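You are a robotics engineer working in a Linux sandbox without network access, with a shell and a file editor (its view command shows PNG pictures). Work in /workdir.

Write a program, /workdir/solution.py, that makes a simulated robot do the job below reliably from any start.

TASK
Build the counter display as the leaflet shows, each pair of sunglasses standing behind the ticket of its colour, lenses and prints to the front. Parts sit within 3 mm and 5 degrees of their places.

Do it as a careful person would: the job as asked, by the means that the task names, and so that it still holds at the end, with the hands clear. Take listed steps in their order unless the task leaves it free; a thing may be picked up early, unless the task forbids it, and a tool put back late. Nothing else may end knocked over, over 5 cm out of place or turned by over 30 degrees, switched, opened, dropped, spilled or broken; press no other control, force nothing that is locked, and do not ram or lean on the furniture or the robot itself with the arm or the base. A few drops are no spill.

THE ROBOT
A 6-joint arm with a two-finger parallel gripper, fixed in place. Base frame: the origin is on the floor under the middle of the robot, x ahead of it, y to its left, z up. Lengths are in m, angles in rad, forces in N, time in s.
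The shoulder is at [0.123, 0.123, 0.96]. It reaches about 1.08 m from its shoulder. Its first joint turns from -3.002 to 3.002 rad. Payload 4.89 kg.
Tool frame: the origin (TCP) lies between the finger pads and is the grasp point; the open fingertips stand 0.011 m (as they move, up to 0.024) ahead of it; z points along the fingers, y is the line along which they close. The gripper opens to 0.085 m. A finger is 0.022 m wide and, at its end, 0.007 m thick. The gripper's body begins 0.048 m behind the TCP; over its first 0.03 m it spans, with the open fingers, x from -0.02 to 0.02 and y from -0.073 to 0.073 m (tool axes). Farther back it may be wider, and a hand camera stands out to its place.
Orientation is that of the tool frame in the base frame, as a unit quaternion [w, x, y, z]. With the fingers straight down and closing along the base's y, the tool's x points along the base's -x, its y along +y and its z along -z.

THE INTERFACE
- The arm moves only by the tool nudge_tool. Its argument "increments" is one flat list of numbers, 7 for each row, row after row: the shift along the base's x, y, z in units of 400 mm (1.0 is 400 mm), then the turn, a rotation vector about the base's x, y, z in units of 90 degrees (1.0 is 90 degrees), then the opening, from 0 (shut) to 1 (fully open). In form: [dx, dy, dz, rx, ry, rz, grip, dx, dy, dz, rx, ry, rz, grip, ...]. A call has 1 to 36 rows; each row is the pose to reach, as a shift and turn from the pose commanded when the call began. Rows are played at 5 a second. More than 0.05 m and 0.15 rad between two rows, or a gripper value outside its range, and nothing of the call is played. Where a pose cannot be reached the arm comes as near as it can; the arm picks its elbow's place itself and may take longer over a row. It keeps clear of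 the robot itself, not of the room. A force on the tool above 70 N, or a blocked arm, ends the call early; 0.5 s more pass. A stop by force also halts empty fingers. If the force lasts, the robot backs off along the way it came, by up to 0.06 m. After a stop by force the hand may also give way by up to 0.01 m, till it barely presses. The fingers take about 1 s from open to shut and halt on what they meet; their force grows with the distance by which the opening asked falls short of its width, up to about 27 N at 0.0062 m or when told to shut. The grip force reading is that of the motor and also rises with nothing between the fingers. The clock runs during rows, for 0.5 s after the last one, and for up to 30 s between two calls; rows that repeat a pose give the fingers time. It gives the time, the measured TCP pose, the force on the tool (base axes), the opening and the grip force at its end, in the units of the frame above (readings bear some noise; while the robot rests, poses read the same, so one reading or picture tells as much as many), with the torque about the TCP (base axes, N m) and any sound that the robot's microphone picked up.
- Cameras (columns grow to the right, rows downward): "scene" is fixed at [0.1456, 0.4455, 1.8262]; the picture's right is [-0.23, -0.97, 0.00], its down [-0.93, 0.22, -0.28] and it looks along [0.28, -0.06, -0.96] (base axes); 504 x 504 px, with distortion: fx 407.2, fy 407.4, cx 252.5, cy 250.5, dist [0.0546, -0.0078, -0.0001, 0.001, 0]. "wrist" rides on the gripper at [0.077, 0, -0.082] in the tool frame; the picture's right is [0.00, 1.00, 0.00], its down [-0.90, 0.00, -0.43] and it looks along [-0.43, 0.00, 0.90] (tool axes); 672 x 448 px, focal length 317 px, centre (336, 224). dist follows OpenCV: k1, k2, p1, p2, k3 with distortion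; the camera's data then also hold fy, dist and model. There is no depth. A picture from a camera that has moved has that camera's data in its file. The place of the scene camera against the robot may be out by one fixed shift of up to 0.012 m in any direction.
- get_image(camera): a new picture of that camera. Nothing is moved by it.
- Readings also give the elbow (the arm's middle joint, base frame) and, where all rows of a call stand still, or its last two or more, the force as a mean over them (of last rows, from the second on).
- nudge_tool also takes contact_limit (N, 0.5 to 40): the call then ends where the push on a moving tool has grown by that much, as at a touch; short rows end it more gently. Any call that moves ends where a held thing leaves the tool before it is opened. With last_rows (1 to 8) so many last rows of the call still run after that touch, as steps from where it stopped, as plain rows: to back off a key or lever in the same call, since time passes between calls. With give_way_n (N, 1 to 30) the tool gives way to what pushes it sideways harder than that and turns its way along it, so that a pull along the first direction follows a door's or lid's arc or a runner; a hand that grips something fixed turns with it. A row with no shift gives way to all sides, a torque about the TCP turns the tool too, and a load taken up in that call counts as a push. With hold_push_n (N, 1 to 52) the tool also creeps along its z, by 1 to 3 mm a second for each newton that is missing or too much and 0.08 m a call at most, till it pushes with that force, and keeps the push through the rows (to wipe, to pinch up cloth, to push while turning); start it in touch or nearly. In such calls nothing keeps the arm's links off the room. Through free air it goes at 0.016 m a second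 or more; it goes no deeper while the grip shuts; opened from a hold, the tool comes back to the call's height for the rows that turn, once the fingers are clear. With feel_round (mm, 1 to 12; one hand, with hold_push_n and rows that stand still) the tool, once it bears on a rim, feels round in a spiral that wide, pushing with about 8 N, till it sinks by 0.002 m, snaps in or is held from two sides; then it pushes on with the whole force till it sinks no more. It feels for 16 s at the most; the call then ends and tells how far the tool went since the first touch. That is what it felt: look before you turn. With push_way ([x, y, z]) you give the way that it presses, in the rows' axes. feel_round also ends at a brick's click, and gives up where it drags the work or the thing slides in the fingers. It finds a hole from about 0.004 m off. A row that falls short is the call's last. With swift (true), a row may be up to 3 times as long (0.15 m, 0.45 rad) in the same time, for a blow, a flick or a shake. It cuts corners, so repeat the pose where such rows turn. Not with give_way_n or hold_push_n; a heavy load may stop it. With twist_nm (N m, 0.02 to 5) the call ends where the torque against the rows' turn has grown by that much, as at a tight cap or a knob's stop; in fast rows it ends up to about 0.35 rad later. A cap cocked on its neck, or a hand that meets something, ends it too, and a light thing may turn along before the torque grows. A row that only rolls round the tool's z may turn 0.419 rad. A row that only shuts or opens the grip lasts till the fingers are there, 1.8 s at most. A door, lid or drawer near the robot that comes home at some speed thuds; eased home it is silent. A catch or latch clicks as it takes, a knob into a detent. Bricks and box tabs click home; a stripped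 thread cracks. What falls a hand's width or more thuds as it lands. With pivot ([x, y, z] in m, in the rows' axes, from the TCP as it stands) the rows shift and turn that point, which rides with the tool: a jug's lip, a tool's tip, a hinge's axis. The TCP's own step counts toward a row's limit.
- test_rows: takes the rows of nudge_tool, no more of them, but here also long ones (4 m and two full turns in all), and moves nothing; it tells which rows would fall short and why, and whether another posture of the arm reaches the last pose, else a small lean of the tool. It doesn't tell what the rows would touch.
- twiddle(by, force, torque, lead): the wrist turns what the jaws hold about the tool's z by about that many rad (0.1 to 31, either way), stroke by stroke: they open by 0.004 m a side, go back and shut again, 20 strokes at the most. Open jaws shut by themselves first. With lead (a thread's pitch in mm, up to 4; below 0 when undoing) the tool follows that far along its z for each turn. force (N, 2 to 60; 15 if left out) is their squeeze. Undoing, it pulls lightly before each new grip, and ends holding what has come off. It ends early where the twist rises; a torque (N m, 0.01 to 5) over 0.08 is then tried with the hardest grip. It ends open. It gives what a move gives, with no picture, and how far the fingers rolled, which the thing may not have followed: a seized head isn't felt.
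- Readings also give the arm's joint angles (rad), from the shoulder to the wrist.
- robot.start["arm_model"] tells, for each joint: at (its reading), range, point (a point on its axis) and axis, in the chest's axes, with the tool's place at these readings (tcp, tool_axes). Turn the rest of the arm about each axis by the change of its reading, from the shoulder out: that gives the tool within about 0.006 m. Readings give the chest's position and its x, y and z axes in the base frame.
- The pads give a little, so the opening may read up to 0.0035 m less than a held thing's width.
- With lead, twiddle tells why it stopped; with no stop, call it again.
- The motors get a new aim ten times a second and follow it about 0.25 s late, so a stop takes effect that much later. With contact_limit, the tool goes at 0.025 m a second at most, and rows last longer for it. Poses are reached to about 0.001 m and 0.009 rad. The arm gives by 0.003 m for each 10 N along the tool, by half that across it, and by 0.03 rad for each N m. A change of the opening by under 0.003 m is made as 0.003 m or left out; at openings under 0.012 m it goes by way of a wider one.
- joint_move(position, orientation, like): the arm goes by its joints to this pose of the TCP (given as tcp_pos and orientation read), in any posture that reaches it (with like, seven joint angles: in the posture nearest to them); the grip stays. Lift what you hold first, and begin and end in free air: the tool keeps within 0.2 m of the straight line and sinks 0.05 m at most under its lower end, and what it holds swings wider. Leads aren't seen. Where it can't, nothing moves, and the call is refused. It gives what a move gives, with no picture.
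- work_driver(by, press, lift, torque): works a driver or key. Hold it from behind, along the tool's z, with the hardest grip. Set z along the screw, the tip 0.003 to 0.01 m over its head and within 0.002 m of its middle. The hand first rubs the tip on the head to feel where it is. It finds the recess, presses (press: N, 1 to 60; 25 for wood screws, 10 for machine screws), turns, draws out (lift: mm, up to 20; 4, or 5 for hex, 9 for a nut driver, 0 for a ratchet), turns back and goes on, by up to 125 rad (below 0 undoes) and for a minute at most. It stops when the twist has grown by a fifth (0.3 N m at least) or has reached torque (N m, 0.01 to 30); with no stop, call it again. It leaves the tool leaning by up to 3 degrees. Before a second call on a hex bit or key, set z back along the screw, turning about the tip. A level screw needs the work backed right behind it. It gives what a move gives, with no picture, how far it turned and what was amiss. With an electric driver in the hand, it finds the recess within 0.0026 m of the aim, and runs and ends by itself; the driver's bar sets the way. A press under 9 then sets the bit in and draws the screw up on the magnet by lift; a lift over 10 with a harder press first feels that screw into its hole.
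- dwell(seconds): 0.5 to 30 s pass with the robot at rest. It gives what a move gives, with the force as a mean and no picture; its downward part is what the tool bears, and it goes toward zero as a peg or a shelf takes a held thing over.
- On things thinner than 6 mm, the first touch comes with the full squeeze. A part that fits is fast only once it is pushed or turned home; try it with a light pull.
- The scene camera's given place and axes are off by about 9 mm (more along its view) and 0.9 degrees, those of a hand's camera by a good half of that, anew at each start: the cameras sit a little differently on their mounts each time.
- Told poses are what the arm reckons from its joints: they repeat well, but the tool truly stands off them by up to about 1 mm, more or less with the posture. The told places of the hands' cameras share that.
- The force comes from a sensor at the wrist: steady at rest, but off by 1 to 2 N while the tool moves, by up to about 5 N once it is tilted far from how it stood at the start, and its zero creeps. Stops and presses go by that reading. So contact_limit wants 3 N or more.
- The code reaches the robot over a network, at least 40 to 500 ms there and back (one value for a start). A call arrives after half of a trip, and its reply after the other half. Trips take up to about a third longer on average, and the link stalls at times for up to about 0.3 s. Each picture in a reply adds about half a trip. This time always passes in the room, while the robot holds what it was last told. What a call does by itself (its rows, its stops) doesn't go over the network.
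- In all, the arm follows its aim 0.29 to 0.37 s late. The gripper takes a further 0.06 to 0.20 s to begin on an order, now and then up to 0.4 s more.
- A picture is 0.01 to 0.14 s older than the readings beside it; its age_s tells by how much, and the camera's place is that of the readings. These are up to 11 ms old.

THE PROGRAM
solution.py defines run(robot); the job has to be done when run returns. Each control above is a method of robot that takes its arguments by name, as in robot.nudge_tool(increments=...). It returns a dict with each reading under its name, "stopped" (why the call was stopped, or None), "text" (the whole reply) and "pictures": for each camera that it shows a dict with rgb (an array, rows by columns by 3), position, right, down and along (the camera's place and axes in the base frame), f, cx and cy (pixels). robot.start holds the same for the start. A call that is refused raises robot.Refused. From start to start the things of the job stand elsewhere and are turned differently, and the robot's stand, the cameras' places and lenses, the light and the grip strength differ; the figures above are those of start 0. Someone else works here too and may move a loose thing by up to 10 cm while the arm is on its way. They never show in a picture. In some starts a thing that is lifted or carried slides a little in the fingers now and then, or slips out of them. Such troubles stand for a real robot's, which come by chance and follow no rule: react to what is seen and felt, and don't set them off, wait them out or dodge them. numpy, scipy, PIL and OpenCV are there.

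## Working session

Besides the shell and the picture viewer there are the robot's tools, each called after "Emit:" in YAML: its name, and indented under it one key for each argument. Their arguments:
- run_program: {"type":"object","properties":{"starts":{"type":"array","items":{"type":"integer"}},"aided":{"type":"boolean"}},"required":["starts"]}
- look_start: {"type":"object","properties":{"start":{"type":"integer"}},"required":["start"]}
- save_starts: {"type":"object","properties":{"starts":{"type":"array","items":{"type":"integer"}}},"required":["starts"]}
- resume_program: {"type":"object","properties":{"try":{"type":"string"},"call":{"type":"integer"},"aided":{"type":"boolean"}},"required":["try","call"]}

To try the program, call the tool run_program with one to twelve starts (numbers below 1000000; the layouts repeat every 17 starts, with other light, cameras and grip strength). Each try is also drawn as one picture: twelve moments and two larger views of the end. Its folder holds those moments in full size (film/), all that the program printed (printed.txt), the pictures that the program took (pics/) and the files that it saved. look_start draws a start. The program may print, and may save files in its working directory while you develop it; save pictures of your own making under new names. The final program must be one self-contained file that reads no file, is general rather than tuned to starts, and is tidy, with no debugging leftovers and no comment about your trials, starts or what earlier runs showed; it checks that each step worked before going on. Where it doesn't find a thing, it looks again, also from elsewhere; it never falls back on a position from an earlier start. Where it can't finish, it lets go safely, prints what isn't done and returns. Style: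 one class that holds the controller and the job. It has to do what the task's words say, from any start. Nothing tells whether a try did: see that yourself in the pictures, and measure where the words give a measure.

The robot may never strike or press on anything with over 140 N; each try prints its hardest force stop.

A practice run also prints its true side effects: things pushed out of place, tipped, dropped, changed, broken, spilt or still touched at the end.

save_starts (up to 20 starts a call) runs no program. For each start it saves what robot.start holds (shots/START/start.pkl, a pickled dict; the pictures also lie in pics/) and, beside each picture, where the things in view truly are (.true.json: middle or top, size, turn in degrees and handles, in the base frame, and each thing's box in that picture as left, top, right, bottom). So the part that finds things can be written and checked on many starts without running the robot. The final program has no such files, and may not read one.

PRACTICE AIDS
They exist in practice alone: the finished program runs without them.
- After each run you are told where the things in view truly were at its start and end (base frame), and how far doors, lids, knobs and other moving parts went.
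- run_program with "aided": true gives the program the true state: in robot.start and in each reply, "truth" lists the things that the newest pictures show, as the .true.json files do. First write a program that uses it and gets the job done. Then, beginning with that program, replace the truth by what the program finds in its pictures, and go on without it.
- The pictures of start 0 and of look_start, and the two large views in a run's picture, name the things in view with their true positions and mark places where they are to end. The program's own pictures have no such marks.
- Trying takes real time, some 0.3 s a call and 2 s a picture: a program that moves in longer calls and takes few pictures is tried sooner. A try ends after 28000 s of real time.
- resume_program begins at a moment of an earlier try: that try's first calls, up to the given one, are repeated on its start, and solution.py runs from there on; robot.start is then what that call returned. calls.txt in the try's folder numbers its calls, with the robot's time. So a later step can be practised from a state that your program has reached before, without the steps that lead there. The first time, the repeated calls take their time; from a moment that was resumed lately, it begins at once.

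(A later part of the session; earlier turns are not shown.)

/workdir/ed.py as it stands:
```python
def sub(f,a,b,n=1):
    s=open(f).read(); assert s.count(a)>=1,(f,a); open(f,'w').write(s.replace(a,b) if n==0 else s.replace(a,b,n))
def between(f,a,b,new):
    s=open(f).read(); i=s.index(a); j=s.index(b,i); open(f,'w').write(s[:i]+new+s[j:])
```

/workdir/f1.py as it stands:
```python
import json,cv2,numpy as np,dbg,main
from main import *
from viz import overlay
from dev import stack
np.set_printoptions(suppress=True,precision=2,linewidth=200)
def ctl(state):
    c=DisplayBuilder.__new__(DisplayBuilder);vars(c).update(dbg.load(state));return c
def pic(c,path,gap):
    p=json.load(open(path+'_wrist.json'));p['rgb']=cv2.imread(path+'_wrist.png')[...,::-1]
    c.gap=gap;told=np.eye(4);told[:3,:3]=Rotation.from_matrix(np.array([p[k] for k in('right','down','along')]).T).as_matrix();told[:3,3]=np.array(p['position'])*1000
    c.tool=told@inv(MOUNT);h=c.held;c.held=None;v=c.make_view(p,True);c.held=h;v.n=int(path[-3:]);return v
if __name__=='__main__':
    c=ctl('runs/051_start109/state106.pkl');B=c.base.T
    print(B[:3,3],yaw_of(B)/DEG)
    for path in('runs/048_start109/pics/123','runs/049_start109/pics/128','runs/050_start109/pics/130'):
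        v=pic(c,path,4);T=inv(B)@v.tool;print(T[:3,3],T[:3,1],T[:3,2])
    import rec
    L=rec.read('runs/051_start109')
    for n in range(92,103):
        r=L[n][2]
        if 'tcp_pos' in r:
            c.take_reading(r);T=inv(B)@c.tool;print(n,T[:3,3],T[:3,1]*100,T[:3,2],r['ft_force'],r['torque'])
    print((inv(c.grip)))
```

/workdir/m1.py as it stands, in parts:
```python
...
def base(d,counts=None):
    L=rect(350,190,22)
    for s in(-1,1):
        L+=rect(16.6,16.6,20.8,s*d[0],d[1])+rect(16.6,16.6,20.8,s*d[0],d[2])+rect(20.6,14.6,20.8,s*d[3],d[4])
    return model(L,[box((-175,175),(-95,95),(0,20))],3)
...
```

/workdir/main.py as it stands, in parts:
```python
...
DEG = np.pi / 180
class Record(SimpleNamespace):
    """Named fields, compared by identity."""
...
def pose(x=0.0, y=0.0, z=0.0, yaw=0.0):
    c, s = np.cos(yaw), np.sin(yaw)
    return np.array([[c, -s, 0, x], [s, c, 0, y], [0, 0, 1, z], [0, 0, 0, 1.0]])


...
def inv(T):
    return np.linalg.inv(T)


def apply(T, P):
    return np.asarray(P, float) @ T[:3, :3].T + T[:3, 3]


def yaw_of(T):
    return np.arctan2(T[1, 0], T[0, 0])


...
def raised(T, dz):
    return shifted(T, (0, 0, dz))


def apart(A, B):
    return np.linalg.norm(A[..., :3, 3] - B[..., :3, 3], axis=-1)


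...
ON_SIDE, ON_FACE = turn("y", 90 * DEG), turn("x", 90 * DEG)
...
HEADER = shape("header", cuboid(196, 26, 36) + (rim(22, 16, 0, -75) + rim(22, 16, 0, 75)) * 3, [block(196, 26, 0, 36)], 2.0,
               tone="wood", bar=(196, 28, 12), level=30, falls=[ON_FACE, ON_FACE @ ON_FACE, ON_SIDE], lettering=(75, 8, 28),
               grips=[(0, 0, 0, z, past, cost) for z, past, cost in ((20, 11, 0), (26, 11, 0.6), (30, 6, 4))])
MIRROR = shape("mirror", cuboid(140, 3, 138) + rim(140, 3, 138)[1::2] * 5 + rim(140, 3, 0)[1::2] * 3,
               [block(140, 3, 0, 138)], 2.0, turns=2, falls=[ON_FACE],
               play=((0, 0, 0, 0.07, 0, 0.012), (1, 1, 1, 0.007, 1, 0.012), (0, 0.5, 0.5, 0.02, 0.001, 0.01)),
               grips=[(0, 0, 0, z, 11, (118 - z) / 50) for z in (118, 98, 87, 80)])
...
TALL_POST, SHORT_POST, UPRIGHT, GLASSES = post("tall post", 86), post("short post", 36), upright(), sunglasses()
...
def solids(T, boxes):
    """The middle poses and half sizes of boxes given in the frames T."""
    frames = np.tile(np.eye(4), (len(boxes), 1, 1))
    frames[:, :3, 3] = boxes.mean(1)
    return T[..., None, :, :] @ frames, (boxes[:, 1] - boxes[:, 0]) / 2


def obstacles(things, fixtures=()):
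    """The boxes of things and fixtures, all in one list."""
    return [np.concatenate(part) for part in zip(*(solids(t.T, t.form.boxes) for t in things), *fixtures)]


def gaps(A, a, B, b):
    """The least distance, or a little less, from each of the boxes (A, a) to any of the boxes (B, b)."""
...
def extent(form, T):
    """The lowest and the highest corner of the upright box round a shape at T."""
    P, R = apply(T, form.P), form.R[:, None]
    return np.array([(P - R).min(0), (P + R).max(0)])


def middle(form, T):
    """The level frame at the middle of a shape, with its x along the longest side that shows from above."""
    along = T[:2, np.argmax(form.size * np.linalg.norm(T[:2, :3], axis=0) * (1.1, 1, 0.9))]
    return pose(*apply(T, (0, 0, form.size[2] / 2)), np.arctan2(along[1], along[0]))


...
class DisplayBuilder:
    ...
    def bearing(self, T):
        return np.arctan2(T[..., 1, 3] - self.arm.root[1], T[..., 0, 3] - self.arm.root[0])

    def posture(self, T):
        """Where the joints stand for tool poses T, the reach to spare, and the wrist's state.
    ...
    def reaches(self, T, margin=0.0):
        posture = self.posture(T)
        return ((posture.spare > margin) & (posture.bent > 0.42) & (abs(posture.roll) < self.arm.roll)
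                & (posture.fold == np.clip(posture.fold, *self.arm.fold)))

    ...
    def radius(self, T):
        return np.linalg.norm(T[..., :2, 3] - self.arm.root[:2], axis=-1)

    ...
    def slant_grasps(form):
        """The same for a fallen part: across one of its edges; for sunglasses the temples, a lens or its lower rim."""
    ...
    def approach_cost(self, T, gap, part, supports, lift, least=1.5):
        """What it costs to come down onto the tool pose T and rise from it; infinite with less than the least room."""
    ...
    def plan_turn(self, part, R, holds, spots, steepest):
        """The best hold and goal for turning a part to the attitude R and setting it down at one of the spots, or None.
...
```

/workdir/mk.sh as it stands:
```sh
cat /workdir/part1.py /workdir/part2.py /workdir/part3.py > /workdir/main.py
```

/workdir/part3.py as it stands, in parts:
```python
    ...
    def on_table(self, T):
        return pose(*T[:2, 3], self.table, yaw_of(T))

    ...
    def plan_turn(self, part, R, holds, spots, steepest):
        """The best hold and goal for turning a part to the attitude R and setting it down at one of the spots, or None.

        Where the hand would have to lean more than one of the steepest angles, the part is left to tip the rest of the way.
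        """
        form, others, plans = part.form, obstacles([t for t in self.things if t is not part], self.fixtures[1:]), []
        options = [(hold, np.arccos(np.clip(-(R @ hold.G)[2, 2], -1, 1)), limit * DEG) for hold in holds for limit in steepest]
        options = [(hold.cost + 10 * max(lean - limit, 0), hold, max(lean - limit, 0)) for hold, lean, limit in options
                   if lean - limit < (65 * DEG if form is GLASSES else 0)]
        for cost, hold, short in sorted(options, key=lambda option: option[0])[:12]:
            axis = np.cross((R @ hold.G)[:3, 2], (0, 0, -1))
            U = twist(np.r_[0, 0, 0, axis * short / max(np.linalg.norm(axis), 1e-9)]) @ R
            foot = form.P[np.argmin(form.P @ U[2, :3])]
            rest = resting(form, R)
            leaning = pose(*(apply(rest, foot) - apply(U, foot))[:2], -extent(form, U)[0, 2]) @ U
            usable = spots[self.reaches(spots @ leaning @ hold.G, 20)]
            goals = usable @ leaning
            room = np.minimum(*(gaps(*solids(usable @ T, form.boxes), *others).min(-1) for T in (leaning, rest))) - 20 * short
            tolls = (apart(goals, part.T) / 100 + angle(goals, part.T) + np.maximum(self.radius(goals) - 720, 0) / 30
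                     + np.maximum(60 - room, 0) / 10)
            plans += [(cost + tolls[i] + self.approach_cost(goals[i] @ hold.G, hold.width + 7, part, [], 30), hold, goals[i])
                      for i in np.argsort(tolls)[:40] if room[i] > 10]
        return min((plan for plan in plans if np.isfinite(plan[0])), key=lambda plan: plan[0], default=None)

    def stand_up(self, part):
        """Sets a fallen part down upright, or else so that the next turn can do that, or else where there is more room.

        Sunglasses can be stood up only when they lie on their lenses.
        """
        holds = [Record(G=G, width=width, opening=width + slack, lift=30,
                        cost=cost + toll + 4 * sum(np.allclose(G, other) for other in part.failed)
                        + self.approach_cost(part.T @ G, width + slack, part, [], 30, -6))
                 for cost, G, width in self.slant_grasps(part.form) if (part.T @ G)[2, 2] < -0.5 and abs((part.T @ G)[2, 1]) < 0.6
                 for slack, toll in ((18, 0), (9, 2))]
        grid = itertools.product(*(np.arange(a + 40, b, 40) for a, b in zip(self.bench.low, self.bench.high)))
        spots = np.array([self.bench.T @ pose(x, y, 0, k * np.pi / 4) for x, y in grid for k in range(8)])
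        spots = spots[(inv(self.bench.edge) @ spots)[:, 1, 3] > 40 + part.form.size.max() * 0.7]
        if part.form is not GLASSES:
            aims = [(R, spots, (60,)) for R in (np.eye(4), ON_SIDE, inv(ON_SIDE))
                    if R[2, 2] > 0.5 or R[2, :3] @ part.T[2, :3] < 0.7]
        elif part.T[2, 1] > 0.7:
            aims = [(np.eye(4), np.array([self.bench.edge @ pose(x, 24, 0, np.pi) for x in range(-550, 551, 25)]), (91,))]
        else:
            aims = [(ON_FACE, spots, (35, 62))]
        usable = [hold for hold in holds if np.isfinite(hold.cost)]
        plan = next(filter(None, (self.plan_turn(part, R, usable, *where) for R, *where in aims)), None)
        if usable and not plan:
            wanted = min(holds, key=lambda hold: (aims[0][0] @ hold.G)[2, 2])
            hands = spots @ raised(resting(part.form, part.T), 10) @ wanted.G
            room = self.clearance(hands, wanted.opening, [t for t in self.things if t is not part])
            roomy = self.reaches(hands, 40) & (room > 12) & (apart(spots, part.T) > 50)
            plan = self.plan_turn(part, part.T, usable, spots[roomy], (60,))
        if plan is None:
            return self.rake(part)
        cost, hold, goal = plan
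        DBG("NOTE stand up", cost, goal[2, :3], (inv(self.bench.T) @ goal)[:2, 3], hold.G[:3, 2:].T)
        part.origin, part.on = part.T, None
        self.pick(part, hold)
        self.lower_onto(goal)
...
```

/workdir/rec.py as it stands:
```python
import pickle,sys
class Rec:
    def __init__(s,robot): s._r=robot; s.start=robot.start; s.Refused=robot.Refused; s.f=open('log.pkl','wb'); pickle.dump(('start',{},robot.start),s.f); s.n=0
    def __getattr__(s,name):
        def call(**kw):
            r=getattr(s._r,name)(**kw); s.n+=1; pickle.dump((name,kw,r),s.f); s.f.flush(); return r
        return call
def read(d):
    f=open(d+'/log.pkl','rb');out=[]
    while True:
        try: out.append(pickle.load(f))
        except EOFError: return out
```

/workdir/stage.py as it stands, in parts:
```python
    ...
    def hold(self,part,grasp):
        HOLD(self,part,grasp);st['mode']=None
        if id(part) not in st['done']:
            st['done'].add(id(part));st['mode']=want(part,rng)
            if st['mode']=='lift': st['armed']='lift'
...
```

```bash
cd /workdir && cat > j1.py <<'E'
from f1 import *
for st in (169,191,213):
    c=ctl('runs/052_start96/state%d.pkl'%st);part=[t for t in c.things if t.form is HEADER][0]
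    print(st,'bench',(inv(c.bench.T)@part.T)[:3].round(2).tolist(),'radius',c.radius(part.T),'bearing',c.bearing(part.T)/DEG,'z dir',np.degrees(np.arctan2(part.T[1,2],part.T[0,2])))
    for cost,G,width in c.slant_grasps(HEADER):
        T=part.T@G
        if T[2,2]<-0.5 and abs(T[2,1])<0.6 and G[2,2]<-0.45:
            p=c.posture(T)
            print(round(cost,1),G[:3,3].round(),G[:3,2].round(2),G[:3,0].round(1),width,'reach',c.reaches(T),round(float(p.spare)),round(float(p.bent),2),round(float(p.fold),2),round(float(p.roll),2),'ac',round(c.approach_cost(T,width+18,part,[],30,-6),1))
E
python3 j1.py | head -70
```

```text
169 bench [[0.0, -0.0, 1.0, 150.2], [0.0, 1.0, 0.0, -129.23], [-1.0, 0.0, 0.0, 98.0]] radius 680.9290518875853 bearing 42.83400514565885 z dir -41.18051135116053
2.9 [-114.    0.   45.] [ 0.83  0.   -0.56] [-0.6  0.  -0.8] 26.0 reach True 157 0.88 -0.02 0.94 ac 0.7
4.7 [-114.    0.   45.] [ 0.83  0.   -0.56] [-0.6  0.  -0.8] 26.0 reach True 157 0.88 -0.02 0.94 ac 0.7
1.8 [-109.    0.   40.] [ 0.83  0.   -0.56] [-0.6  0.  -0.8] 26.0 reach True 160 0.88 0.0 0.95 ac 0.7
3.5 [-109.    0.   40.] [ 0.83  0.   -0.56] [-0.6  0.  -0.8] 26.0 reach True 160 0.88 0.0 0.95 ac 0.7
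0.8 [-100.    0.   31.] [ 0.83  0.   -0.56] [-0.6  0.  -0.8] 26.0 reach True 166 0.88 0.03 0.96 ac 0.7
2.5 [-100.    0.   31.] [ 0.83  0.   -0.56] [-0.6  0.  -0.8] 26.0 reach True 166 0.88 0.03 0.96 ac 0.7
1.9 [-78.   0.  24.] [ 0.83  0.   -0.56] [-0.6  0.  -0.8] 26.0 reach True 176 0.87 0.09 0.97 ac 0.7
3.7 [-78.   0.  28.] [ 0.83  0.   -0.56] [-0.6  0.  -0.8] 26.0 reach True 175 0.87 0.09 0.97 ac 0.7
2.9 [-112.    0.   48.] [ 0.74  0.   -0.67] [-0.7  0.  -0.7] 26.0 reach True 146 0.83 -0.14 0.85 ac 0.7
4.7 [-112.    0.   48.] [ 0.74  0.   -0.67] [-0.7  0.  -0.7] 26.0 reach True 146 0.83 -0.14 0.85 ac 0.7
1.8 [-107.    0.   43.] [ 0.74  0.   -0.67] [-0.7  0.  -0.7] 26.0 reach True 149 0.83 -0.12 0.86 ac 0.7
3.5 [-107.    0.   43.] [ 0.74  0.   -0.67] [-0.7  0.  -0.7] 26.0 reach True 149 0.83 -0.12 0.86 ac 0.7
0.8 [-98.   0.  34.] [ 0.74  0.   -0.67] [-0.7  0.  -0.7] 26.0 reach True 156 0.82 -0.09 0.87 ac 0.7
2.5 [-98.   0.  34.] [ 0.74  0.   -0.67] [-0.7  0.  -0.7] 26.0 reach True 156 0.82 -0.09 0.87 ac 0.7
1.9 [-76.   0.  26.] [ 0.74  0.   -0.67] [-0.7  0.  -0.7] 26.0 reach True 166 0.82 -0.03 0.88 ac 0.7
3.7 [-76.   0.  29.] [ 0.74  0.   -0.67] [-0.7  0.  -0.7] 26.0 reach True 164 0.82 -0.03 0.88 ac 0.7
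2.9 [-114.    0.   45.] [ 0.83  0.   -0.56] [ 0.6 -0.   0.8] 26.0 reach True 157 0.88 -0.02 -2.2 ac 0.7
4.7 [-114.    0.   45.] [ 0.83  0.   -0.56] [ 0.6 -0.   0.8] 26.0 reach True 157 0.88 -0.02 -2.2 ac 0.7
1.8 [-109.    0.   40.] [ 0.83  0.   -0.56] [ 0.6 -0.   0.8] 26.0 reach True 160 0.88 0.0 -2.19 ac 0.7
3.5 [-109.    0.   40.] [ 0.83  0.   -0.56] [ 0.6 -0.   0.8] 26.0 reach True 160 0.88 0.0 -2.19 ac 0.7
0.8 [-100.    0.   31.] [ 0.83  0.   -0.56] [ 0.6 -0.   0.8] 26.0 reach True 166 0.88 0.03 -2.18 ac 0.7
2.5 [-100.    0.   31.] [ 0.83  0.   -0.56] [ 0.6 -0.   0.8] 26.0 reach True 166 0.88 0.03 -2.18 ac 0.7
1.9 [-78.   0.  24.] [ 0.83  0.   -0.56] [ 0.6 -0.   0.8] 26.0 reach True 176 0.87 0.09 -2.17 ac 0.7
3.7 [-78.   0.  28.] [ 0.83  0.   -0.56] [ 0.6 -0.   0.8] 26.0 reach True 175 0.87 0.09 -2.18 ac 0.7
2.9 [-112.    0.   48.] [ 0.74  0.   -0.67] [ 0.7 -0.   0.7] 26.0 reach True 146 0.83 -0.14 -2.29 ac 0.7
4.7 [-112.    0.   48.] [ 0.74  0.   -0.67] [ 0.7 -0.   0.7] 26.0 reach True 146 0.83 -0.14 -2.29 ac 0.7
1.8 [-107.    0.   43.] [ 0.74  0.   -0.67] [ 0.7 -0.   0.7] 26.0 reach True 149 0.83 -0.12 -2.28 ac 0.7
3.5 [-107.    0.   43.] [ 0.74  0.   -0.67] [ 0.7 -0.   0.7] 26.0 reach True 149 0.83 -0.12 -2.28 ac 0.7
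0.8 [-98.   0.  34.] [ 0.74  0.   -0.67] [ 0.7 -0.   0.7] 26.0 reach True 156 0.82 -0.09 -2.27 ac 0.7
2.5 [-98.   0.  34.] [ 0.74  0.   -0.67] [ 0.7 -0.   0.7] 26.0 reach True 156 0.82 -0.09 -2.27 ac 0.7
1.9 [-76.   0.  26.] [ 0.74  0.   -0.67] [ 0.7 -0.   0.7] 26.0 reach True 166 0.82 -0.03 -2.26 ac 0.7
3.7 [-76.   0.  29.] [ 0.74  0.   -0.67] [ 0.7 -0.   0.7] 26.0 reach True 164 0.82 -0.03 -2.27 ac 0.7
2.9 [-107.    0.   52.] [ 0.56  0.   -0.83] [-0.8  0.  -0.6] 26.0 reach True 123 0.74 -0.39 0.66 ac 0.7
4.7 [-107.    0.   52.] [ 0.56  0.   -0.83] [-0.8  0.  -0.6] 26.0 reach True 123 0.74 -0.39 0.66 ac 0.7
1.8 [-102.    0.   47.] [ 0.56  0.   -0.83] [-0.8  0.  -0.6] 26.0 reach True 127 0.74 -0.37 0.66 ac 0.7
3.5 [-102.    0.   47.] [ 0.56  0.   -0.83] [-0.8  0.  -0.6] 26.0 reach True 127 0.74 -0.37 0.66 ac 0.7
0.8 [-93.   0.  38.] [ 0.56  0.   -0.83] [-0.8  0.  -0.6] 26.0 reach True 134 0.73 -0.34 0.68 ac 0.7
2.5 [-93.   0.  38.] [ 0.56  0.   -0.83] [-0.8  0.  -0.6] 26.0 reach True 134 0.73 -0.34 0.68 ac 0.7
1.9 [-71.   0.  28.] [ 0.56  0.   -0.83] [-0.8  0.  -0.6] 26.0 reach True 144 0.73 -0.28 0.69 ac 0.7
3.7 [-71.   0.  31.] [ 0.56  0.   -0.83] [-0.8  0.  -0.6] 26.0 reach True 142 0.73 -0.28 0.68 ac 0.7
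2.9 [-110.    0.   50.] [ 0.67  0.   -0.74] [-0.7  0.  -0.7] 26.0 reach True 137 0.79 -0.24 0.77 ac 0.7
4.7 [-110.    0.   50.] [ 0.67  0.   -0.74] [-0.7  0.  -0.7] 26.0 reach True 137 0.79 -0.24 0.77 ac 0.7
1.8 [-105.    0.   45.] [ 0.67  0.   -0.74] [-0.7  0.  -0.7] 26.0 reach True 140 0.79 -0.22 0.78 ac 0.7
3.5 [-105.    0.   45.] [ 0.67  0.   -0.74] [-0.7  0.  -0.7] 26.0 reach True 140 0.79 -0.22 0.78 ac 0.7
0.8 [-96.   0.  36.] [ 0.67  0.   -0.74] [-0.7  0.  -0.7] 26.0 reach True 147 0.78 -0.19 0.79 ac 0.7
2.5 [-96.   0.  36.] [ 0.67  0.   -0.74] [-0.7  0.  -0.7] 26.0 reach True 147 0.78 -0.19 0.79 ac 0.7
1.9 [-74.   0.  27.] [ 0.67  0.   -0.74] [-0.7  0.  -0.7] 26.0 reach True 157 0.78 -0.13 0.8 ac 0.7
3.7 [-74.   0.  30.] [ 0.67  0.   -0.74] [-0.7  0.  -0.7] 26.0 reach True 155 0.78 -0.13 0.8 ac 0.7
2.9 [-107.    0.   52.] [ 0.56  0.   -0.83] [ 0.8 -0.   0.6] 26.0 reach True 123 0.74 -0.39 -2.48 ac 0.7
4.7 [-107.    0.   52.] [ 0.56  0.   -0.83] [ 0.8 -0.   0.6] 26.0 reach True 123 0.74 -0.39 -2.48 ac 0.7
1.8 [-102.    0.   47.] [ 0.56  0.   -0.83] [ 0.8 -0.   0.6] 26.0 reach True 127 0.74 -0.37 -2.48 ac 0.7
3.5 [-102.    0.   47.] [ 0.56  0.   -0.83] [ 0.8 -0.   0.6] 26.0 reach True 127 0.74 -0.37 -2.48 ac 0.7
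0.8 [-93.   0.  38.] [ 0.56  0.   -0.83] [ 0.8 -0.   0.6] 26.0 reach True 134 0.73 -0.34 -2.47 ac 0.7
2.5 [-93.   0.  38.] [ 0.56  0.   -0.83] [ 0.8 -0.   0.6] 26.0 reach True 134 0.73 -0.34 -2.47 ac 0.7
1.9 [-71.   0.  28.] [ 0.56  0.   -0.83] [ 0.8 -0.   0.6] 26.0 reach True 144 0.73 -0.28 -2.45 ac 0.7
3.7 [-71.   0.  31.] [ 0.56  0.   -0.83] [ 0.8 -0.   0.6] 26.0 reach True 142 0.73 -0.28 -2.46 ac 0.7
2.9 [-110.    0.   50.] [ 0.67  0.   -0.74] [ 0.7 -0.   0.7] 26.0 reach True 137 0.79 -0.24 -2.37 ac 0.7
4.7 [-110.    0.   50.] [ 0.67  0.   -0.74] [ 0.7 -0.   0.7] 26.0 reach True 137 0.79 -0.24 -2.37 ac 0.7
1.8 [-105.    0.   45.] [ 0.67  0.   -0.74] [ 0.7 -0.   0.7] 26.0 reach True 140 0.79 -0.22 -2.36 ac 0.7
3.5 [-105.    0.   45.] [ 0.67  0.   -0.74] [ 0.7 -0.   0.7] 26.0 reach True 140 0.79 -0.22 -2.36 ac 0.7
0.8 [-96.   0.  36.] [ 0.67  0.   -0.74] [ 0.7 -0.   0.7] 26.0 reach True 147 0.78 -0.19 -2.35 ac 0.7
2.5 [-96.   0.  36.] [ 0.67  0.   -0.74] [ 0.7 -0.   0.7] 26.0 reach True 147 0.78 -0.19 -2.35 ac 0.7
1.9 [-74.   0.  27.] [ 0.67  0.   -0.74] [ 0.7 -0.   0.7] 26.0 reach True 157 0.78 -0.13 -2.34 ac 0.7
3.7 [-74.   0.  30.] [ 0.67  0.   -0.74] [ 0.7 -0.   0.7] 26.0 reach True 155 0.78 -0.13 -2.34 ac 0.7
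191 bench [[0.0, -0.07, -1.0, 186.15], [0.0, 1.0, -0.07, -127.96], [1.0, -0.0, 0.0, 98.01]] radius 686.8647722963615 bearing 39.86080292931201 z dir 142.8614499798914
2.9 [114.   0.  45.] [-0.83 -0.   -0.56] [-0.6  0.   0.8] 26.0 reach True 226 0.83 0.6 1.38 ac 0.9
4.7 [114.   0.  45.] [-0.83 -0.   -0.56] [-0.6  0.   0.8] 26.0 reach True 226 0.83 0.6 1.38 ac 0.9
1.8 [109.   0.  40.] [-0.83 -0.   -0.56] [-0.6  0.   0.8] 26.0 reach True 228 0.83 0.62 1.37 ac 0.9
3.5 [109.   0.  40.] [-0.83 -0.   -0.56] [-0.6  0.   0.8] 26.0 reach True 228 0.83 0.62 1.37 ac 0.9Traceback (most recent call last):
  File "/workdir/j1.py", line 9, in <module>
    print(round(cost,1),G[:3,3].round(),G[:3,2].round(2),G[:3,0].round(1),width,'reach',c.reaches(T),round(float(p.spare)),round(float(p.bent),2),round(float(p.fold),2),round(float(p.roll),2),'ac',round(c.approach_cost(T,width+18,part,[],30,-6),1))
    ~~~~~^^^^^^^^^^^^^^^^^^^^^^^^^^^^^^^^^^^^^^^^^^^^^^^^^^^^^^^^^^^^^^^^^^^^^^^^^^^^^^^^^^^^^^^^^^^^^^^^^^^^^^^^^^^^^^^^^^^^^^^^^^^^^^^^^^^^^^^^^^^^^^^^^^^^^^^^^^^^^^^^^^^^^^^^^^^^^^^^^^^^^^^^^^^^^^^^^^^^^^^^^^^^^^^^^^^^^^^^^^^^^^^^^^^^^^^^^^^^^^^
BrokenPipeError: [Errno 32] Broken pipe
```

```bash
cd /workdir && cat > j2.py <<'E'
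from f1 import *
import time
c=ctl('runs/052_start96/state169.pkl');part=[t for t in c.things if t.form is HEADER][0]
c0=ctl('runs/052_start96/state116.pkl');h0=[t for t in c0.things if t.form is HEADER][0]
print('first',(inv(c.bench.edge)@h0.T)[:3,3],'base',(inv(c.bench.edge)@c.base.T)[:3,3],c.bench.low,c.bench.high)
holds = [Record(G=G, width=width, opening=width + slack, lift=30,cost=cost + toll + c.approach_cost(part.T @ G, width + slack, part, [], 30, -6))
                 for cost, G, width in c.slant_grasps(part.form) if (part.T @ G)[2, 2] < -0.5 and abs((part.T @ G)[2, 1]) < 0.6
                 for slack, toll in ((18, 0), (9, 2))]
usable=[h for h in holds if np.isfinite(h.cost)]
others=obstacles([t for t in c.things if t is not part], c.fixtures[1:])
for step,n in((40,8),(20,16)):
  grid = itertools.product(*(np.arange(a + 40, b, step) for a, b in zip(c.bench.low, c.bench.high)))
  spots = np.array([c.bench.T @ pose(x, y, 0, k * 2*np.pi / n) for x, y in grid for k in range(n)])
  for m in (177,60):
    s=spots[(inv(c.bench.edge) @ spots)[:, 1, 3] > m]
    room=gaps(*solids(s,HEADER.boxes),*others).min(-1)
    t=time.time();p=c.plan_turn(part,np.eye(4),usable,s,(60,))
    print(step,m,len(s),(room>10).sum(),p and (p[0],(inv(c.bench.edge)@p[2])[:3,3],yaw_of(inv(c.bench.edge)@p[2])/DEG),time.time()-t)
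    if step==40 and m==177: print([((inv(c.bench.edge)@T)[:2,3].round(),round(yaw_of(inv(c.bench.edge)@T)/DEG)) for T in s[room>10]][:40])
E
python3 j2.py
```

```text
first [-18.49 108.83  -0.  ] base [-19.63 296.24  -0.29] [-471.8  -289.23] [549.88 155.06]
40 177 1480 104 None 0.24464964866638184
[(array([-452.,  299.]), 4), (array([-452.,  299.]), -176), (array([-455.,  338.]), 4), (array([-455.,  338.]), -176), (array([-457.,  378.]), 49), (array([-457.,  378.]), 94), (array([-457.,  378.]), 139), (array([-457.,  378.]), -131), (array([-457.,  378.]), -86), (array([-457.,  378.]), -41), (array([-460.,  418.]), 49), (array([-460.,  418.]), 94), (array([-460.,  418.]), -131), (array([-460.,  418.]), -86), (array([-412.,  301.]), 4), (array([-412.,  301.]), -176), (array([-418.,  381.]), 94), (array([-418.,  381.]), -86), (array([-420.,  421.]), 49), (array([-420.,  421.]), 94), (array([-420.,  421.]), -131), (array([-420.,  421.]), -86), (array([-372.,  304.]), 4), (array([-372.,  304.]), -176), (array([264., 385.]), 4), (array([264., 385.]), -176), (array([258., 465.]), 49), (array([258., 465.]), 94), (array([258., 465.]), -131), (array([258., 465.]), -86), (array([304., 388.]), 4), (array([304., 388.]), -176), (array([343., 391.]), 4), (array([343., 391.]), -176), (array([383., 393.]), 4), (array([383., 393.]), 94), (array([383., 393.]), -176), (array([383., 393.]), -86), (array([381., 433.]), 49), (array([381., 433.]), 94)]
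40 60 2064 128 (np.float64(8.699578421738725), array([ 39.76, 130.26,   0.  ]), np.float64(3.737277267936631)) 1.0203235149383545
20 177 11376 806 (np.float64(15.811498466605716), array([176.85, 179.3 ,   0.  ]), np.float64(71.23727726793663)) 1.8131601810455322
20 60 16000 944 (np.float64(8.699578421738725), array([ 39.76, 130.26,   0.  ]), np.float64(3.737277267936631)) 4.165262699127197
```

```bash
cd /workdir && for i in 1 2 3; do cp part$i.py p${i}_v13.py; done && cat > e_a.py <<'E'
from ed import *
f='part3.py'
sub(f,'''            plans += [(cost + tolls[i] + self.approach_cost(goals[i] @ hold.G, hold.width + 7, part, [], 30), hold, goals[i])
                      for i in np.argsort(tolls)[:40] if room[i] > 10]
        return min((plan for plan in plans if np.isfinite(plan[0])), key=lambda plan: plan[0], default=None)
''','''            tried = ((cost + tolls[i] + self.approach_cost(goals[i] @ hold.G, hold.width + 7, part, [], 30), hold, goals[i])
                     for i in [i for i in np.argsort(tolls) if room[i] > 10][:200])
            plans += itertools.islice((plan for plan in tried if np.isfinite(plan[0])), 30)
        return min(plans, key=lambda plan: plan[0], default=None)

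    def spots_for(self, form, R):
        """Level frames on the table at which a shape in the attitude R is safe from falling over the edge."""
        grid = itertools.product(*(np.arange(a + 20, b, 30) for a, b in zip(self.bench.low, self.bench.high)))
        spots = np.array([self.bench.T @ pose(x, y, 0, k * np.pi / 4) for x, y in grid for k in range(8)])
        size, inward = np.ptp(extent(form, R), axis=0), (inv(self.bench.edge) @ spots)[:, 1]
        return spots[inward[:, 3] - abs(inward[:, :2]) @ size[:2] / 2 > 40 + 0.7 * size[2]]
''')
sub(f,'''        grid = itertools.product(*(np.arange(a + 40, b, 40) for a, b in zip(self.bench.low, self.bench.high)))
        spots = np.array([self.bench.T @ pose(x, y, 0, k * np.pi / 4) for x, y in grid for k in range(8)])
        spots = spots[(inv(self.bench.edge) @ spots)[:, 1, 3] > 40 + part.form.size.max() * 0.7]
        if part.form is not GLASSES:
            aims = [(R, spots, (60,)) for R in (np.eye(4), ON_SIDE, inv(ON_SIDE))''','''        if part.form is not GLASSES:
            aims = [(R, self.spots_for(part.form, R), (60,)) for R in (np.eye(4), ON_SIDE, inv(ON_SIDE))''')
sub(f,"aims = [(ON_FACE, spots, (35, 62))]","aims = [(ON_FACE, self.spots_for(GLASSES, np.eye(4)), (35, 62))]")
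sub(f,'''            hands = spots @ raised(''','''            spots = self.spots_for(part.form, part.T)
            hands = spots @ raised(''')
sub(f,'''(apart(spots, part.T) > 50)''','''(apart(spots, self.on_table(middle(part.form, part.T))) > 50)''')
E
python3 e_a.py && sh mk.sh && cat > j3.py <<'E'
from f1 import *
import time,sys
class Stop(Exception):pass
for st in sys.argv[1:]:
    c=ctl('runs/%s.pkl'%st);part=[t for t in c.things if t.form is HEADER][0]
    def pick(part,hold): print('hold',hold.G[:3,2:].T)
    def low(goal): print('goal',(inv(c.bench.edge)@goal)[:3]);raise Stop
    c.pick=pick;c.lower_onto=low;t=time.time()
    try:c.stand_up(part)
    except Stop: print(time.time()-t)
E
python3 j3.py 052_start96/state169 052_start96/state191
```

```text
hold [[  0.56   0.    -0.83]
 [-93.43   0.    37.9 ]]
goal [[  1.    -0.07  -0.   -41.38]
 [  0.07   1.    -0.   145.  ]
 [  0.    -0.     1.    -0.  ]]
4.344965219497681
hold [[-0.56 -0.   -0.83]
 [93.43  0.   37.9 ]]
goal [[  1.    -0.07  -0.    18.49]
 [  0.07   1.    -0.   148.91]
 [  0.    -0.     1.     0.  ]]
4.504873514175415
```

```bash
cd /workdir && echo "{'state':'052_start96/state169','seats':[3]}" > resume.txt; sed -n 165,171p runs/052_start96/calls.txt | cut -c1-160
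```

```text
165 406.9 s nudge_tool
166 407.2 s get_image
167 412.4 s nudge_tool
168 414.1 s nudge_tool
169 416.4 s nudge_tool
170 418.2 s nudge_tool
171 422.4 s nudge_tool
```

Emit:
resume_program:
  try: "052_start96"
  call: 169
  aided: true

```text
start 96: the program ran to its end; ended at 560 s after 54 calls; force stops 0; side effects: none; picture: runs/053_start96/film.png
truly, at the start (base frame, m): display base middle [0.532, 0.659, 0.751], turned 140.0 degrees; short post middle [0.84, 0.194, 0.763], turned -2.0 degrees; display cradle middle [0.223, 0.644, 0.751], turned -58.0 degrees; blue ticket middle [0.39, 0.454, 0.757], turned -47.0 degrees; blue sunglasses middle [0.738, 0.392, 0.764], turned -48.0 degrees; short post middle [0.883, 0.528, 0.763], turned 107.0 degrees; display cradle middle [0.238, 0.761, 0.751], turned -45.0 degrees; yellow ticket middle [0.349, 0.498, 0.757], turned -47.0 degrees; yellow sunglasses middle [0.766, 0.469, 0.764], turned 120.0 degrees; tall post middle [0.765, 0.237, 0.794], turned -43.0 degrees; display cradle middle [0.299, 0.823, 0.751], turned -45.0 degrees; pink ticket middle [0.308, 0.542, 0.757], turned -47.0 degrees; pink sunglasses middle [0.58, 0.32, 0.764], turned 127.0 degrees; tall post middle [0.8, 0.273, 0.794], turned -43.0 degrees; display cradle middle [0.389, 0.918, 0.751], turned 117.0 degrees; green ticket middle [0.431, 0.411, 0.757], turned -47.0 degrees
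truly, at the end (base frame, m): display base middle [0.532, 0.659, 0.751], turned 140.0 degrees; short post middle [0.84, 0.194, 0.763], turned -2.0 degrees; display cradle middle [0.223, 0.644, 0.751], turned -58.0 degrees; blue ticket middle [0.39, 0.454, 0.757], turned -47.0 degrees; blue sunglasses middle [0.738, 0.392, 0.764], turned -48.0 degrees; short post middle [0.883, 0.528, 0.763], turned 107.0 degrees; display cradle middle [0.238, 0.761, 0.751], turned -45.0 degrees; yellow ticket middle [0.349, 0.498, 0.757], turned -47.0 degrees; yellow sunglasses middle [0.766, 0.469, 0.764], turned 120.0 degrees; tall post middle [0.765, 0.237, 0.794], turned -43.0 degrees; display cradle middle [0.299, 0.823, 0.751], turned -45.0 degrees; pink ticket middle [0.308, 0.542, 0.757], turned -47.0 degrees; pink sunglasses middle [0.58, 0.32, 0.764], turned 127.0 degrees; tall post middle [0.8, 0.273, 0.794], turned -43.0 degrees; display cradle middle [0.389, 0.918, 0.751], turned 117.0 degrees; green ticket middle [0.431, 0.411, 0.757], turned -47.0 degrees
```

```bash
cd /workdir && grep -v -E "travel|align" runs/053_start96/dbg.txt | cut -c1-200 | head -50; echo "{'state':'051_start109/state106','seats':[2,3]}" > resume.txt; python3 - <<'E'
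from f1 import *
c=ctl('runs/051_start109/state106.pkl')
print([(s.form.name,bool(s.part)) for s in c.seats[:4]],c.held)
for t in c.things:
    if t.form is MIRROR: print(t.on and t.on.form.name,t.astray,(inv(c.base.T)@t.T).round(2))
E
```

```text
#1 ===== header None [0.00 74.0 162.0]
#8 NOTE recover (0.62 0.60 1084 None [0.65 1.72 0.00] [-1.00 0.00 0.00]) (0.62 0.60 1084 None [0.65 1.72 0.00] [-1.00 0.00 0.00]) (0.62 0.55 1084 None [0.64 1.72 -0.01] [-1.00 0.00 0.00])
#10 lettering header None 66.2 16.0 False
#10 NOTE stand up 10.6 [0.00 0.00 1.00] [28.2 -149.2] [[-0.67 -0.00 -0.74] [96.1 0.00 35.8]]
#10 grasp 2.70 [96.1 0.00 35.8] 42.0 44.0
#12 pregrasp 1.00 156 [-0.35 -0.28 -1.27] [-0.58 0.00 -0.00]
#15 gripped 26.0 26.0 [0.60 0.30 1.80] [0.10 0.15 0.29]
#16 anchor 0.88 135 [0.01 -0.23 -0.45] -0.01
#18 held header  (0.84 0.99 [-0.03 -0.01 -0.40] -0.02) 
#20 held header  (0.67 1.00 [0.22 0.09 -0.45] -0.03) 
#21   move stopped in row 20: the force on the tool changed by as much  [0.13 -0.16 5.19] gap 26.0 F [0.10 0.30 -1.20] ()
#21 rested [0.10 0.30 -1.20] [-0.02 -0.06 -0.19]
#23 ===== header None [0.00 74.0 162.0]
#30 base 0.94 823 [-0.17 -0.45 0.04] 0.02
#30 NOTE recover (0.92 0.60 1102 None [0.91 0.20 -0.55] [0.00 -0.00 1.00]) (0.92 0.60 1102 None [0.91 0.20 -0.55] [0.00 -0.00 1.00]) (0.92 0.60 1102 None [0.91 0.20 -0.55] [0.00 -0.00 1.00])
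#32 lettering header None 90.9 21.0 True
#32 grasp 9.96 [0.00 0.00 33.0] 0.00 48.0
#34 pregrasp 1.00 209 [0.35 -0.75 0.26] [-0.00 0.00 -0.03]
#37 gripped 26.0 26.0 [1.10 0.10 0.90] [0.20 0.14 -0.44]
#38 anchor 0.99 128 [-0.00 -0.14 -0.01] 0.01
#40 held header  (0.73 0.99 [0.00 0.01 0.29] 0.10) 
#43 held header  (0.60 0.90 [0.00 0.12 2.31] -0.07) 
#45 held header  (0.55 0.92 [-0.00 0.11 2.37] -0.08) 
#45 base 0.86 191 [-0.84 0.49 0.15] -0.01
#45 carrier upright 0.73 203 [0.86 0.27 0.33] [0.18 0.06 0.17]
#45 carrier upright 0.00 0 [-0.36 -0.97 0.30] [-0.18 -0.07 -0.40]
#49   move stopped in row 18: the force on the tool changed by as much  [-0.32 -0.44 5.73] gap 26.0 F [0.80 0.60 1.50] ()
#49 insert [0 0] -0.27 [0.80 0.60 1.50] [-0.01 0.38 -0.27]
#54 base 0.82 456 [0.87 -0.13 -0.47] 0.00
#54 placed header 544 (0.94 0.72 [-0.73 -0.02 0.54] [-0.46 0.03 -0.32]) (0.94 0.72 [-0.73 -0.02 0.54] [-0.46 0.03 -0.32])
[('upright', True), ('upright', True), ('mirror', True), ('header', False)] None
base False [[ 1.    0.   -0.    1.74]
 [-0.    1.   -0.01 75.85]
 [ 0.    0.01  1.   22.07]
 [ 0.    0.    0.    1.  ]]
```

```bash
cd /workdir && echo "{'state':'051_start109/state106','do':'c.seats[2].part=None','seats':[2,3]}" > resume.txt; sed -n 103,112p runs/048_start109/calls.txt | cut -c1-100; ls runs/048_start109/pics | sed -n 1,200p | grep png | tr '\n' ' ' | cut -c1-900
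```

```text
103 211.5 s nudge_tool
104 215.3 s nudge_tool
105 216.6 s nudge_tool
106 218.1 s nudge_tool
107 220.1 s nudge_tool
108 220.2 s get_image
109 222.4 s nudge_tool
110 222.5 s get_image
111 224.2 s nudge_tool
112 226.4 s nudge_tool
000_scene.png 000_wrist.png 004_wrist.png 006_wrist.png 009_wrist.png 011_wrist.png 014_wrist.png 018_wrist.png 022_wrist.png 024_wrist.png 027_wrist.png 029_wrist.png 032_wrist.png 034_wrist.png 037_wrist.png 039_wrist.png 041_wrist.png 044_wrist.png 047_wrist.png 049_wrist.png 055_wrist.png 057_wrist.png 060_wrist.png 062_wrist.png 072_wrist.png 075_wrist.png 077_wrist.png 080_wrist.png 085_wrist.png 087_wrist.png 091_wrist.png 093_wrist.png 103_wrist.png 105_wrist.png 107_wrist.png 110_wrist.png 114_wrist.png 117_wrist.png 120_wrist.png 123_wrist.png 133_wrist.png 135_wrist.png 139_wrist.png 141_wrist.png 143_wrist.png 146_wrist.png 148_wrist.png 150_wrist.png 152_wrist.png 155_wrist.png 157_wrist.png 159_wrist.png 161_wrist.png 163_wrist.png 166_wrist.png 168_wrist.png 170_wrist.png 172_wrist.png 181_wrist.png 183_wrist.png 186_wrist.png 188_wrist.png 190_wrist.png 192_wrist.png 194_
```

Emit:
resume_program:
  try: "048_start109"
  call: 107
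  aided: true

```text
start 109: the program ran to its end; ended at 800 s after 315 calls; force stops 1, the hardest at 70 N; side effects: none; picture: runs/054_start109/film.png
truly, at the start (base frame, m): display base middle [0.565, 0.52, 0.751], turned -44.0 degrees; short post middle [0.708, 0.115, 0.763], turned -164.0 degrees; display cradle middle [0.203, 0.6, 0.751], turned -41.0 degrees; blue ticket middle [0.444, 0.348, 0.757], turned -39.0 degrees; blue sunglasses middle [0.765, 0.285, 0.764], turned 142.0 degrees; short post middle [0.655, 0.119, 0.763], turned -134.0 degrees; display cradle middle [0.258, 0.663, 0.751], turned -45.0 degrees; yellow ticket middle [0.397, 0.386, 0.757], turned -39.0 degrees; yellow sunglasses middle [0.872, 0.357, 0.764], turned -71.0 degrees; tall post middle [0.862, 0.13, 0.794], turned -50.0 degrees; display cradle middle [0.343, 0.716, 0.751], turned -52.0 degrees; pink ticket middle [0.35, 0.423, 0.757], turned -39.0 degrees; pink sunglasses middle [0.582, 0.2, 0.764], turned -33.0 degrees; tall post middle [0.9, 0.163, 0.794], turned -50.0 degrees; display cradle middle [0.437, 0.878, 0.751], turned -118.0 degrees; green ticket middle [0.491, 0.311, 0.757], turned -39.0 degrees
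truly, at the end (base frame, m): display base middle [0.554, 0.536, 0.751], turned -34.0 degrees; short post middle [0.708, 0.115, 0.763], turned -164.0 degrees; display cradle middle [0.203, 0.6, 0.751], turned -41.0 degrees; blue ticket middle [0.444, 0.348, 0.757], turned -39.0 degrees; blue sunglasses middle [0.765, 0.285, 0.764], turned 142.0 degrees; short post middle [0.655, 0.119, 0.763], turned -134.0 degrees; display cradle middle [0.258, 0.663, 0.751], turned -45.0 degrees; yellow sunglasses middle [0.872, 0.357, 0.764], turned -71.0 degrees; tall post middle [0.862, 0.13, 0.794], turned -50.0 degrees; display cradle middle [0.343, 0.716, 0.751], turned -52.0 degrees; pink sunglasses middle [0.582, 0.2, 0.764], turned -33.0 degrees; tall post middle [0.9, 0.163, 0.794], turned -50.0 degrees; display cradle middle [0.437, 0.878, 0.751], turned -118.0 degrees; green ticket middle [0.491, 0.311, 0.757], turned -39.0 degrees; green sunglasses middle [0.734, 0.203, 0.764], turned -61.0 degrees; grooved upright middle [0.533, 0.639, 0.829], turned -34.0 degrees
```

```bash
cd /workdir && grep -v -E "align" runs/054_start109/dbg.txt | cut -c1-190 | head -75; cat runs/054_start109/printed.txt
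```

```text
#1 ===== mirror None [0.00 74.0 22.0]
#2 travel None 0 14.9 [40.2 38.5]
#4 base 0.84 728 [-0.21 0.16 -0.08] -0.14
#4 placed mirror 434 (0.60 0.55 [1.59 -0.26 0.31] [0.61 -0.09 6.51]) (0.60 0.55 [1.59 -0.26 0.31] [0.61 -0.09 6.51])
#4 grasp 1.86 [0.00 0.00 131.4] 0.00 25.0
#4 travel 30 0 22.6 [38.8 40.6]
#6 pregrasp 0.79 283 [-0.02 -0.49 0.01] [-0.23 0.01 -0.05]
#9 gripped 4.00 3.00 [0.20 -1.10 1.20] [0.66 -0.27 -0.10]
#10 anchor 0.86 275 [0.02 -1.08 0.00] -0.01
#13 travel 0 0 4.40 [37.6 22.4]
#16   move stopped in row 16: the force on the tool changed by as much  [-0.04 -0.40 12.2] gap 4.00 F [-0.60 -1.10 -0.10] ()
#16 rested [-0.60 -1.10 -0.10] [-0.40 -0.53 6.18]
#17   move stopped in row 3: the force on the tool changed by as much a [0.06 -0.20 12.4] gap 4.00 F [-0.40 -1.10 0.70] ()
#17 NOTE square 6.39 False
#21 anchor 0.92 263 [0.11 -1.68 0.00] -0.05
#21 travel None 0 12.5 [-10.7 22.4]
#24   move stopped in row 20: the force on the tool changed by as much  [-0.07 -0.06 5.88] gap 4.00 F [0.10 -0.80 0.80] ()
#24 rested [0.10 -0.80 0.80] [0.15 -0.42 -0.12]
#24 NOTE square -0.12 False
#25 travel None 0 1.50 [34.2 15.8]
#29 base 0.77 442 [-0.90 0.14 0.75] 0.08
#29 carrier upright 0.54 114 [1.51 0.67 0.20] [0.19 0.02 0.11]
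#29 carrier upright 0.62 227 [0.42 -0.29 -0.02] [-0.14 0.28 0.53]
#34   move stopped in row 8: the force on the tool changed by as much a [0.50 -0.04 95.1] gap 4.00 F [0.00 -0.70 0.60] ()
#34 insert [0.00 0.00] 149.1 [0.00 -0.70 0.60] [0.39 0.31 149.1]
#38 travel None 0 4.99 [3.13 15.9]
#42 base 0.82 443 [-0.13 -0.11 0.33] 0.08
#42 carrier upright 0.61 114 [1.49 0.66 0.21] [0.22 -0.00 0.22]
#42 carrier upright 0.60 217 [1.33 -0.43 -0.03] [-0.07 0.26 0.47]
#49   move stopped in row 8: the force on the tool changed by as much a [0.32 -0.11 94.9] gap 4.00 F [-0.10 -0.60 0.50] ()
#49 push on 148.9 [0.20 -0.31]
#50   move stopped in row 4: the force on the tool changed by as much a [-0.30 -0.20 106.3] gap 4.00 F [0.00 -1.00 -1.70] ()
#50 push on 148.0 [0.71 -0.71]
#51   move stopped in row 4: the force on the tool changed by as much a [0.00 0.30 103.1] gap 4.00 F [0.10 -0.80 -0.40] ()
#51 insert [0.00 0.00] 144.5 [0.10 -0.80 -0.40] [0.50 -0.50 144.5]
#58   move stopped in row 13: the force on the tool changed by as much  [0.12 -0.37 89.8] gap 4.00 F [0.30 -1.10 -0.50] ()
#58 push on 143.8 [1.54 0.48]
#59   move stopped in row 3: the force on the tool changed by as much a [-0.10 0.10 106.8] gap 4.00 F [-0.20 -0.90 -0.90] ()
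#59 push on 142.7 [1.40 0.49]
#60   move stopped in row 3: the force on the tool changed by as much a [-0.30 0.40 106.6] gap 4.00 F [-0.30 -1.20 -0.70] ()
#60 insert [1.80 0.00] 142.2 [-0.30 -1.20 -0.70] [1.30 1.01 142.2]
#67   move stopped in row 13: the force on the tool changed by as much  [0.02 0.94 88.4] gap 4.00 F [-0.70 -1.40 0.20] ()
#67 push on 142.4 [-2.45 0.58]
#68   move stopped in row 4: the force on the tool changed by as much a [0.70 -0.70 105.5] gap 4.00 F [0.20 -0.90 -0.70] ()
#68 push on 141.0 [-1.87 0.84]
#69   move stopped in row 4: the force on the tool changed by as much a [-0.50 0.30 104.9] gap 4.00 F [-0.10 -0.90 -0.70] ()
#69 insert [-1.80 0.00] 140.1 [-0.10 -0.90 -0.70] [-2.44 0.71 140.1]
#76   move stopped in row 17: the force on the tool changed by as much  [-0.31 -0.18 85.6] gap 4.00 F [0.20 -0.80 0.30] ()
#76 push on 139.6 [-0.59 1.21]
#77   move stopped in row 4: the force on the tool changed by as much a [0.00 0.40 105.8] gap 4.00 F [0.10 -1.10 -1.00] ()
#77 push on 138.4 [-0.87 1.49]
#78   move stopped in row 4: the force on the tool changed by as much a [0.20 -0.10 105.2] gap 4.00 F [-0.20 -1.10 0.40] ()
#78 insert [0.00 1.20] 137.5 [-0.20 -1.10 0.40] [-0.66 1.56 137.5]
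#85   move stopped in row 17: the force on the tool changed by as much  [0.05 -0.15 83.8] gap 4.00 F [0.40 -1.40 -0.40] ()
#85 push on 137.8 [-0.37 -1.00]
#86   move stopped in row 4: the force on the tool changed by as much a [-0.20 0.40 107.1] gap 4.00 F [0.00 -1.20 -0.80] ()
#86 push on 137.0 [-0.79 -0.85]
#87   move stopped in row 4: the force on the tool changed by as much a [0.30 0.00 105.5] gap 4.00 F [0.30 -1.50 -1.50] ()
#87 insert [0.00 -1.20] 135.2 [0.30 -1.50 -1.50] [-0.87 0.09 135.2]
#91 travel None 0 4.83 [3.98 15.9]
#95 base 0.80 439 [0.33 -0.16 -0.32] -0.01
#95 carrier upright 0.59 114 [1.55 1.14 0.22] [0.25 0.09 0.07]
#95 carrier upright 0.57 229 [-0.09 -0.42 -0.01] [-0.12 0.38 0.70]
#100   move stopped in row 18: the force on the tool changed by as much  [-0.26 0.35 81.6] gap 4.00 F [-0.40 -1.60 -0.20] ()
#100 push on 135.6 [-0.32 -0.55]
#101   move stopped in row 3: the force on the tool changed by as much a [-0.10 0.00 105.0] gap 4.00 F [0.50 -1.50 -1.00] ()
#101 push on 134.4 [-0.40 -0.62]
#102   move stopped in row 3: the force on the tool changed by as much a [-0.10 0.20 107.1] gap 4.00 F [-0.40 -0.80 -1.00] ()
#102 insert [0.00 0.00] 133.9 [-0.40 -0.80 -1.00] [-0.61 -0.55 133.9]
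#107   move stopped in row 19: the force on the tool changed by as much  [-0.27 0.44 78.2] gap 4.00 F [-0.40 -1.30 -1.70] ()
#107 push on 132.2 [3.11 0.06]
#108   move stopped in row 4: the force on the tool changed by as much a [0.30 0.10 104.9] gap 4.00 F [0.10 -1.10 -1.00] ()
#108 push on 131.2 [3.25 0.34]
#109   move stopped in row 4: the force on the tool changed by as much a [0.20 -0.10 105.4] gap 4.00 F [-0.50 -1.30 -0.60] ()
#109 insert [3.60 0.00] 129.2 [-0.50 -1.30 -0.60] [3.47 0.41 129.2]
```

```bash
cd /workdir && python3 - <<'E'
import rec,numpy as np
from main import *
np.set_printoptions(suppress=True,precision=1)
L=rec.read('runs/054_start109');B=None;last=None
for n,(a,k,r) in enumerate(L):
    tr=r.get('truth') or [];tr=tr['things'] if isinstance(tr,dict) else tr
    for t in tr:
        if 'display base' in t['name']: B=pose(t['centre'][0]*1000,t['centre'][1]*1000,740,t['yaw']*DEG);by=t['yaw']
    for t in tr:
        if 'mirror' in t['name'] and 'stand' not in t['name'] and B is not None:
            s=(str(apply(inv(B),np.array(t['centre'])*1000)),t['yaw']-by,t.get('tilt'),by)
            if s!=last: print(n,a,s)
            last=s
E
grep -n -E "SETBACK|=====|70|blocked" runs/054_start109/dbg.txt | grep -E "SETBACK|=====|above|blocked" | cut -c1-170 | head -30; ls runs/054_start109/pics | grep png | head -8
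```

```text
1:#1 ===== mirror None [0.00 74.0 22.0]
178:#188 SETBACK the mirror did not go into its seat
182:#193 ===== mirror None [0.00 74.0 22.0]
185:#195 SETBACK the arm was stopped on its way
186:#195 ===== mirror None [0.00 74.0 22.0]
189:#197 SETBACK the arm was stopped on its way
190:#197 ===== mirror None [0.00 74.0 22.0]
194:#200 SETBACK the mirror was not made out in its seat
195:#200 ===== mirror None [0.00 74.0 22.0]
221:#237 ===== mirror None [0.00 74.0 22.0]
238:#263 ===== mirror None [0.00 74.0 22.0]
243:#270 SETBACK no way was found to stand the mirror up
244:#270 ===== mirror None [0.00 74.0 22.0]
253:#283 ===== header None [0.00 74.0 162.0]
137_wrist.png
139_wrist.png
142_wrist.png
146_wrist.png
149_wrist.png
152_wrist.png
159_wrist.png
161_wrist.png
```

```bash
cd /workdir && ls runs/054_start109/pics | grep png | head -20 | tr '\n' ' '; python3 - <<'E'
import cv2,numpy as np,glob
fs=sorted(glob.glob('runs/054_start109/pics/*wrist.png'))[:10]
ims=[cv2.imread(f) for f in fs]
sel=[1,2,3,4,5,9]
out=np.vstack([np.hstack([ims[sel[i]],ims[sel[i+1]]]) for i in (0,2,4)])
cv2.imwrite('v/a.png',out);print([fs[i] for i in sel])
E
```

```text
137_wrist.png 139_wrist.png 142_wrist.png 146_wrist.png 149_wrist.png 152_wrist.png 159_wrist.png 161_wrist.png 165_wrist.png 168_wrist.png 175_wrist.png 178_wrist.png 180_wrist.png 182_wrist.png 194_wrist.png 204_wrist.png 214_wrist.png 224_wrist.png 233_wrist.png 235_wrist.png ['runs/054_start109/pics/139_wrist.png', 'runs/054_start109/pics/142_wrist.png', 'runs/054_start109/pics/146_wrist.png', 'runs/054_start109/pics/149_wrist.png', 'runs/054_start109/pics/152_wrist.png', 'runs/054_start109/pics/168_wrist.png']
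```

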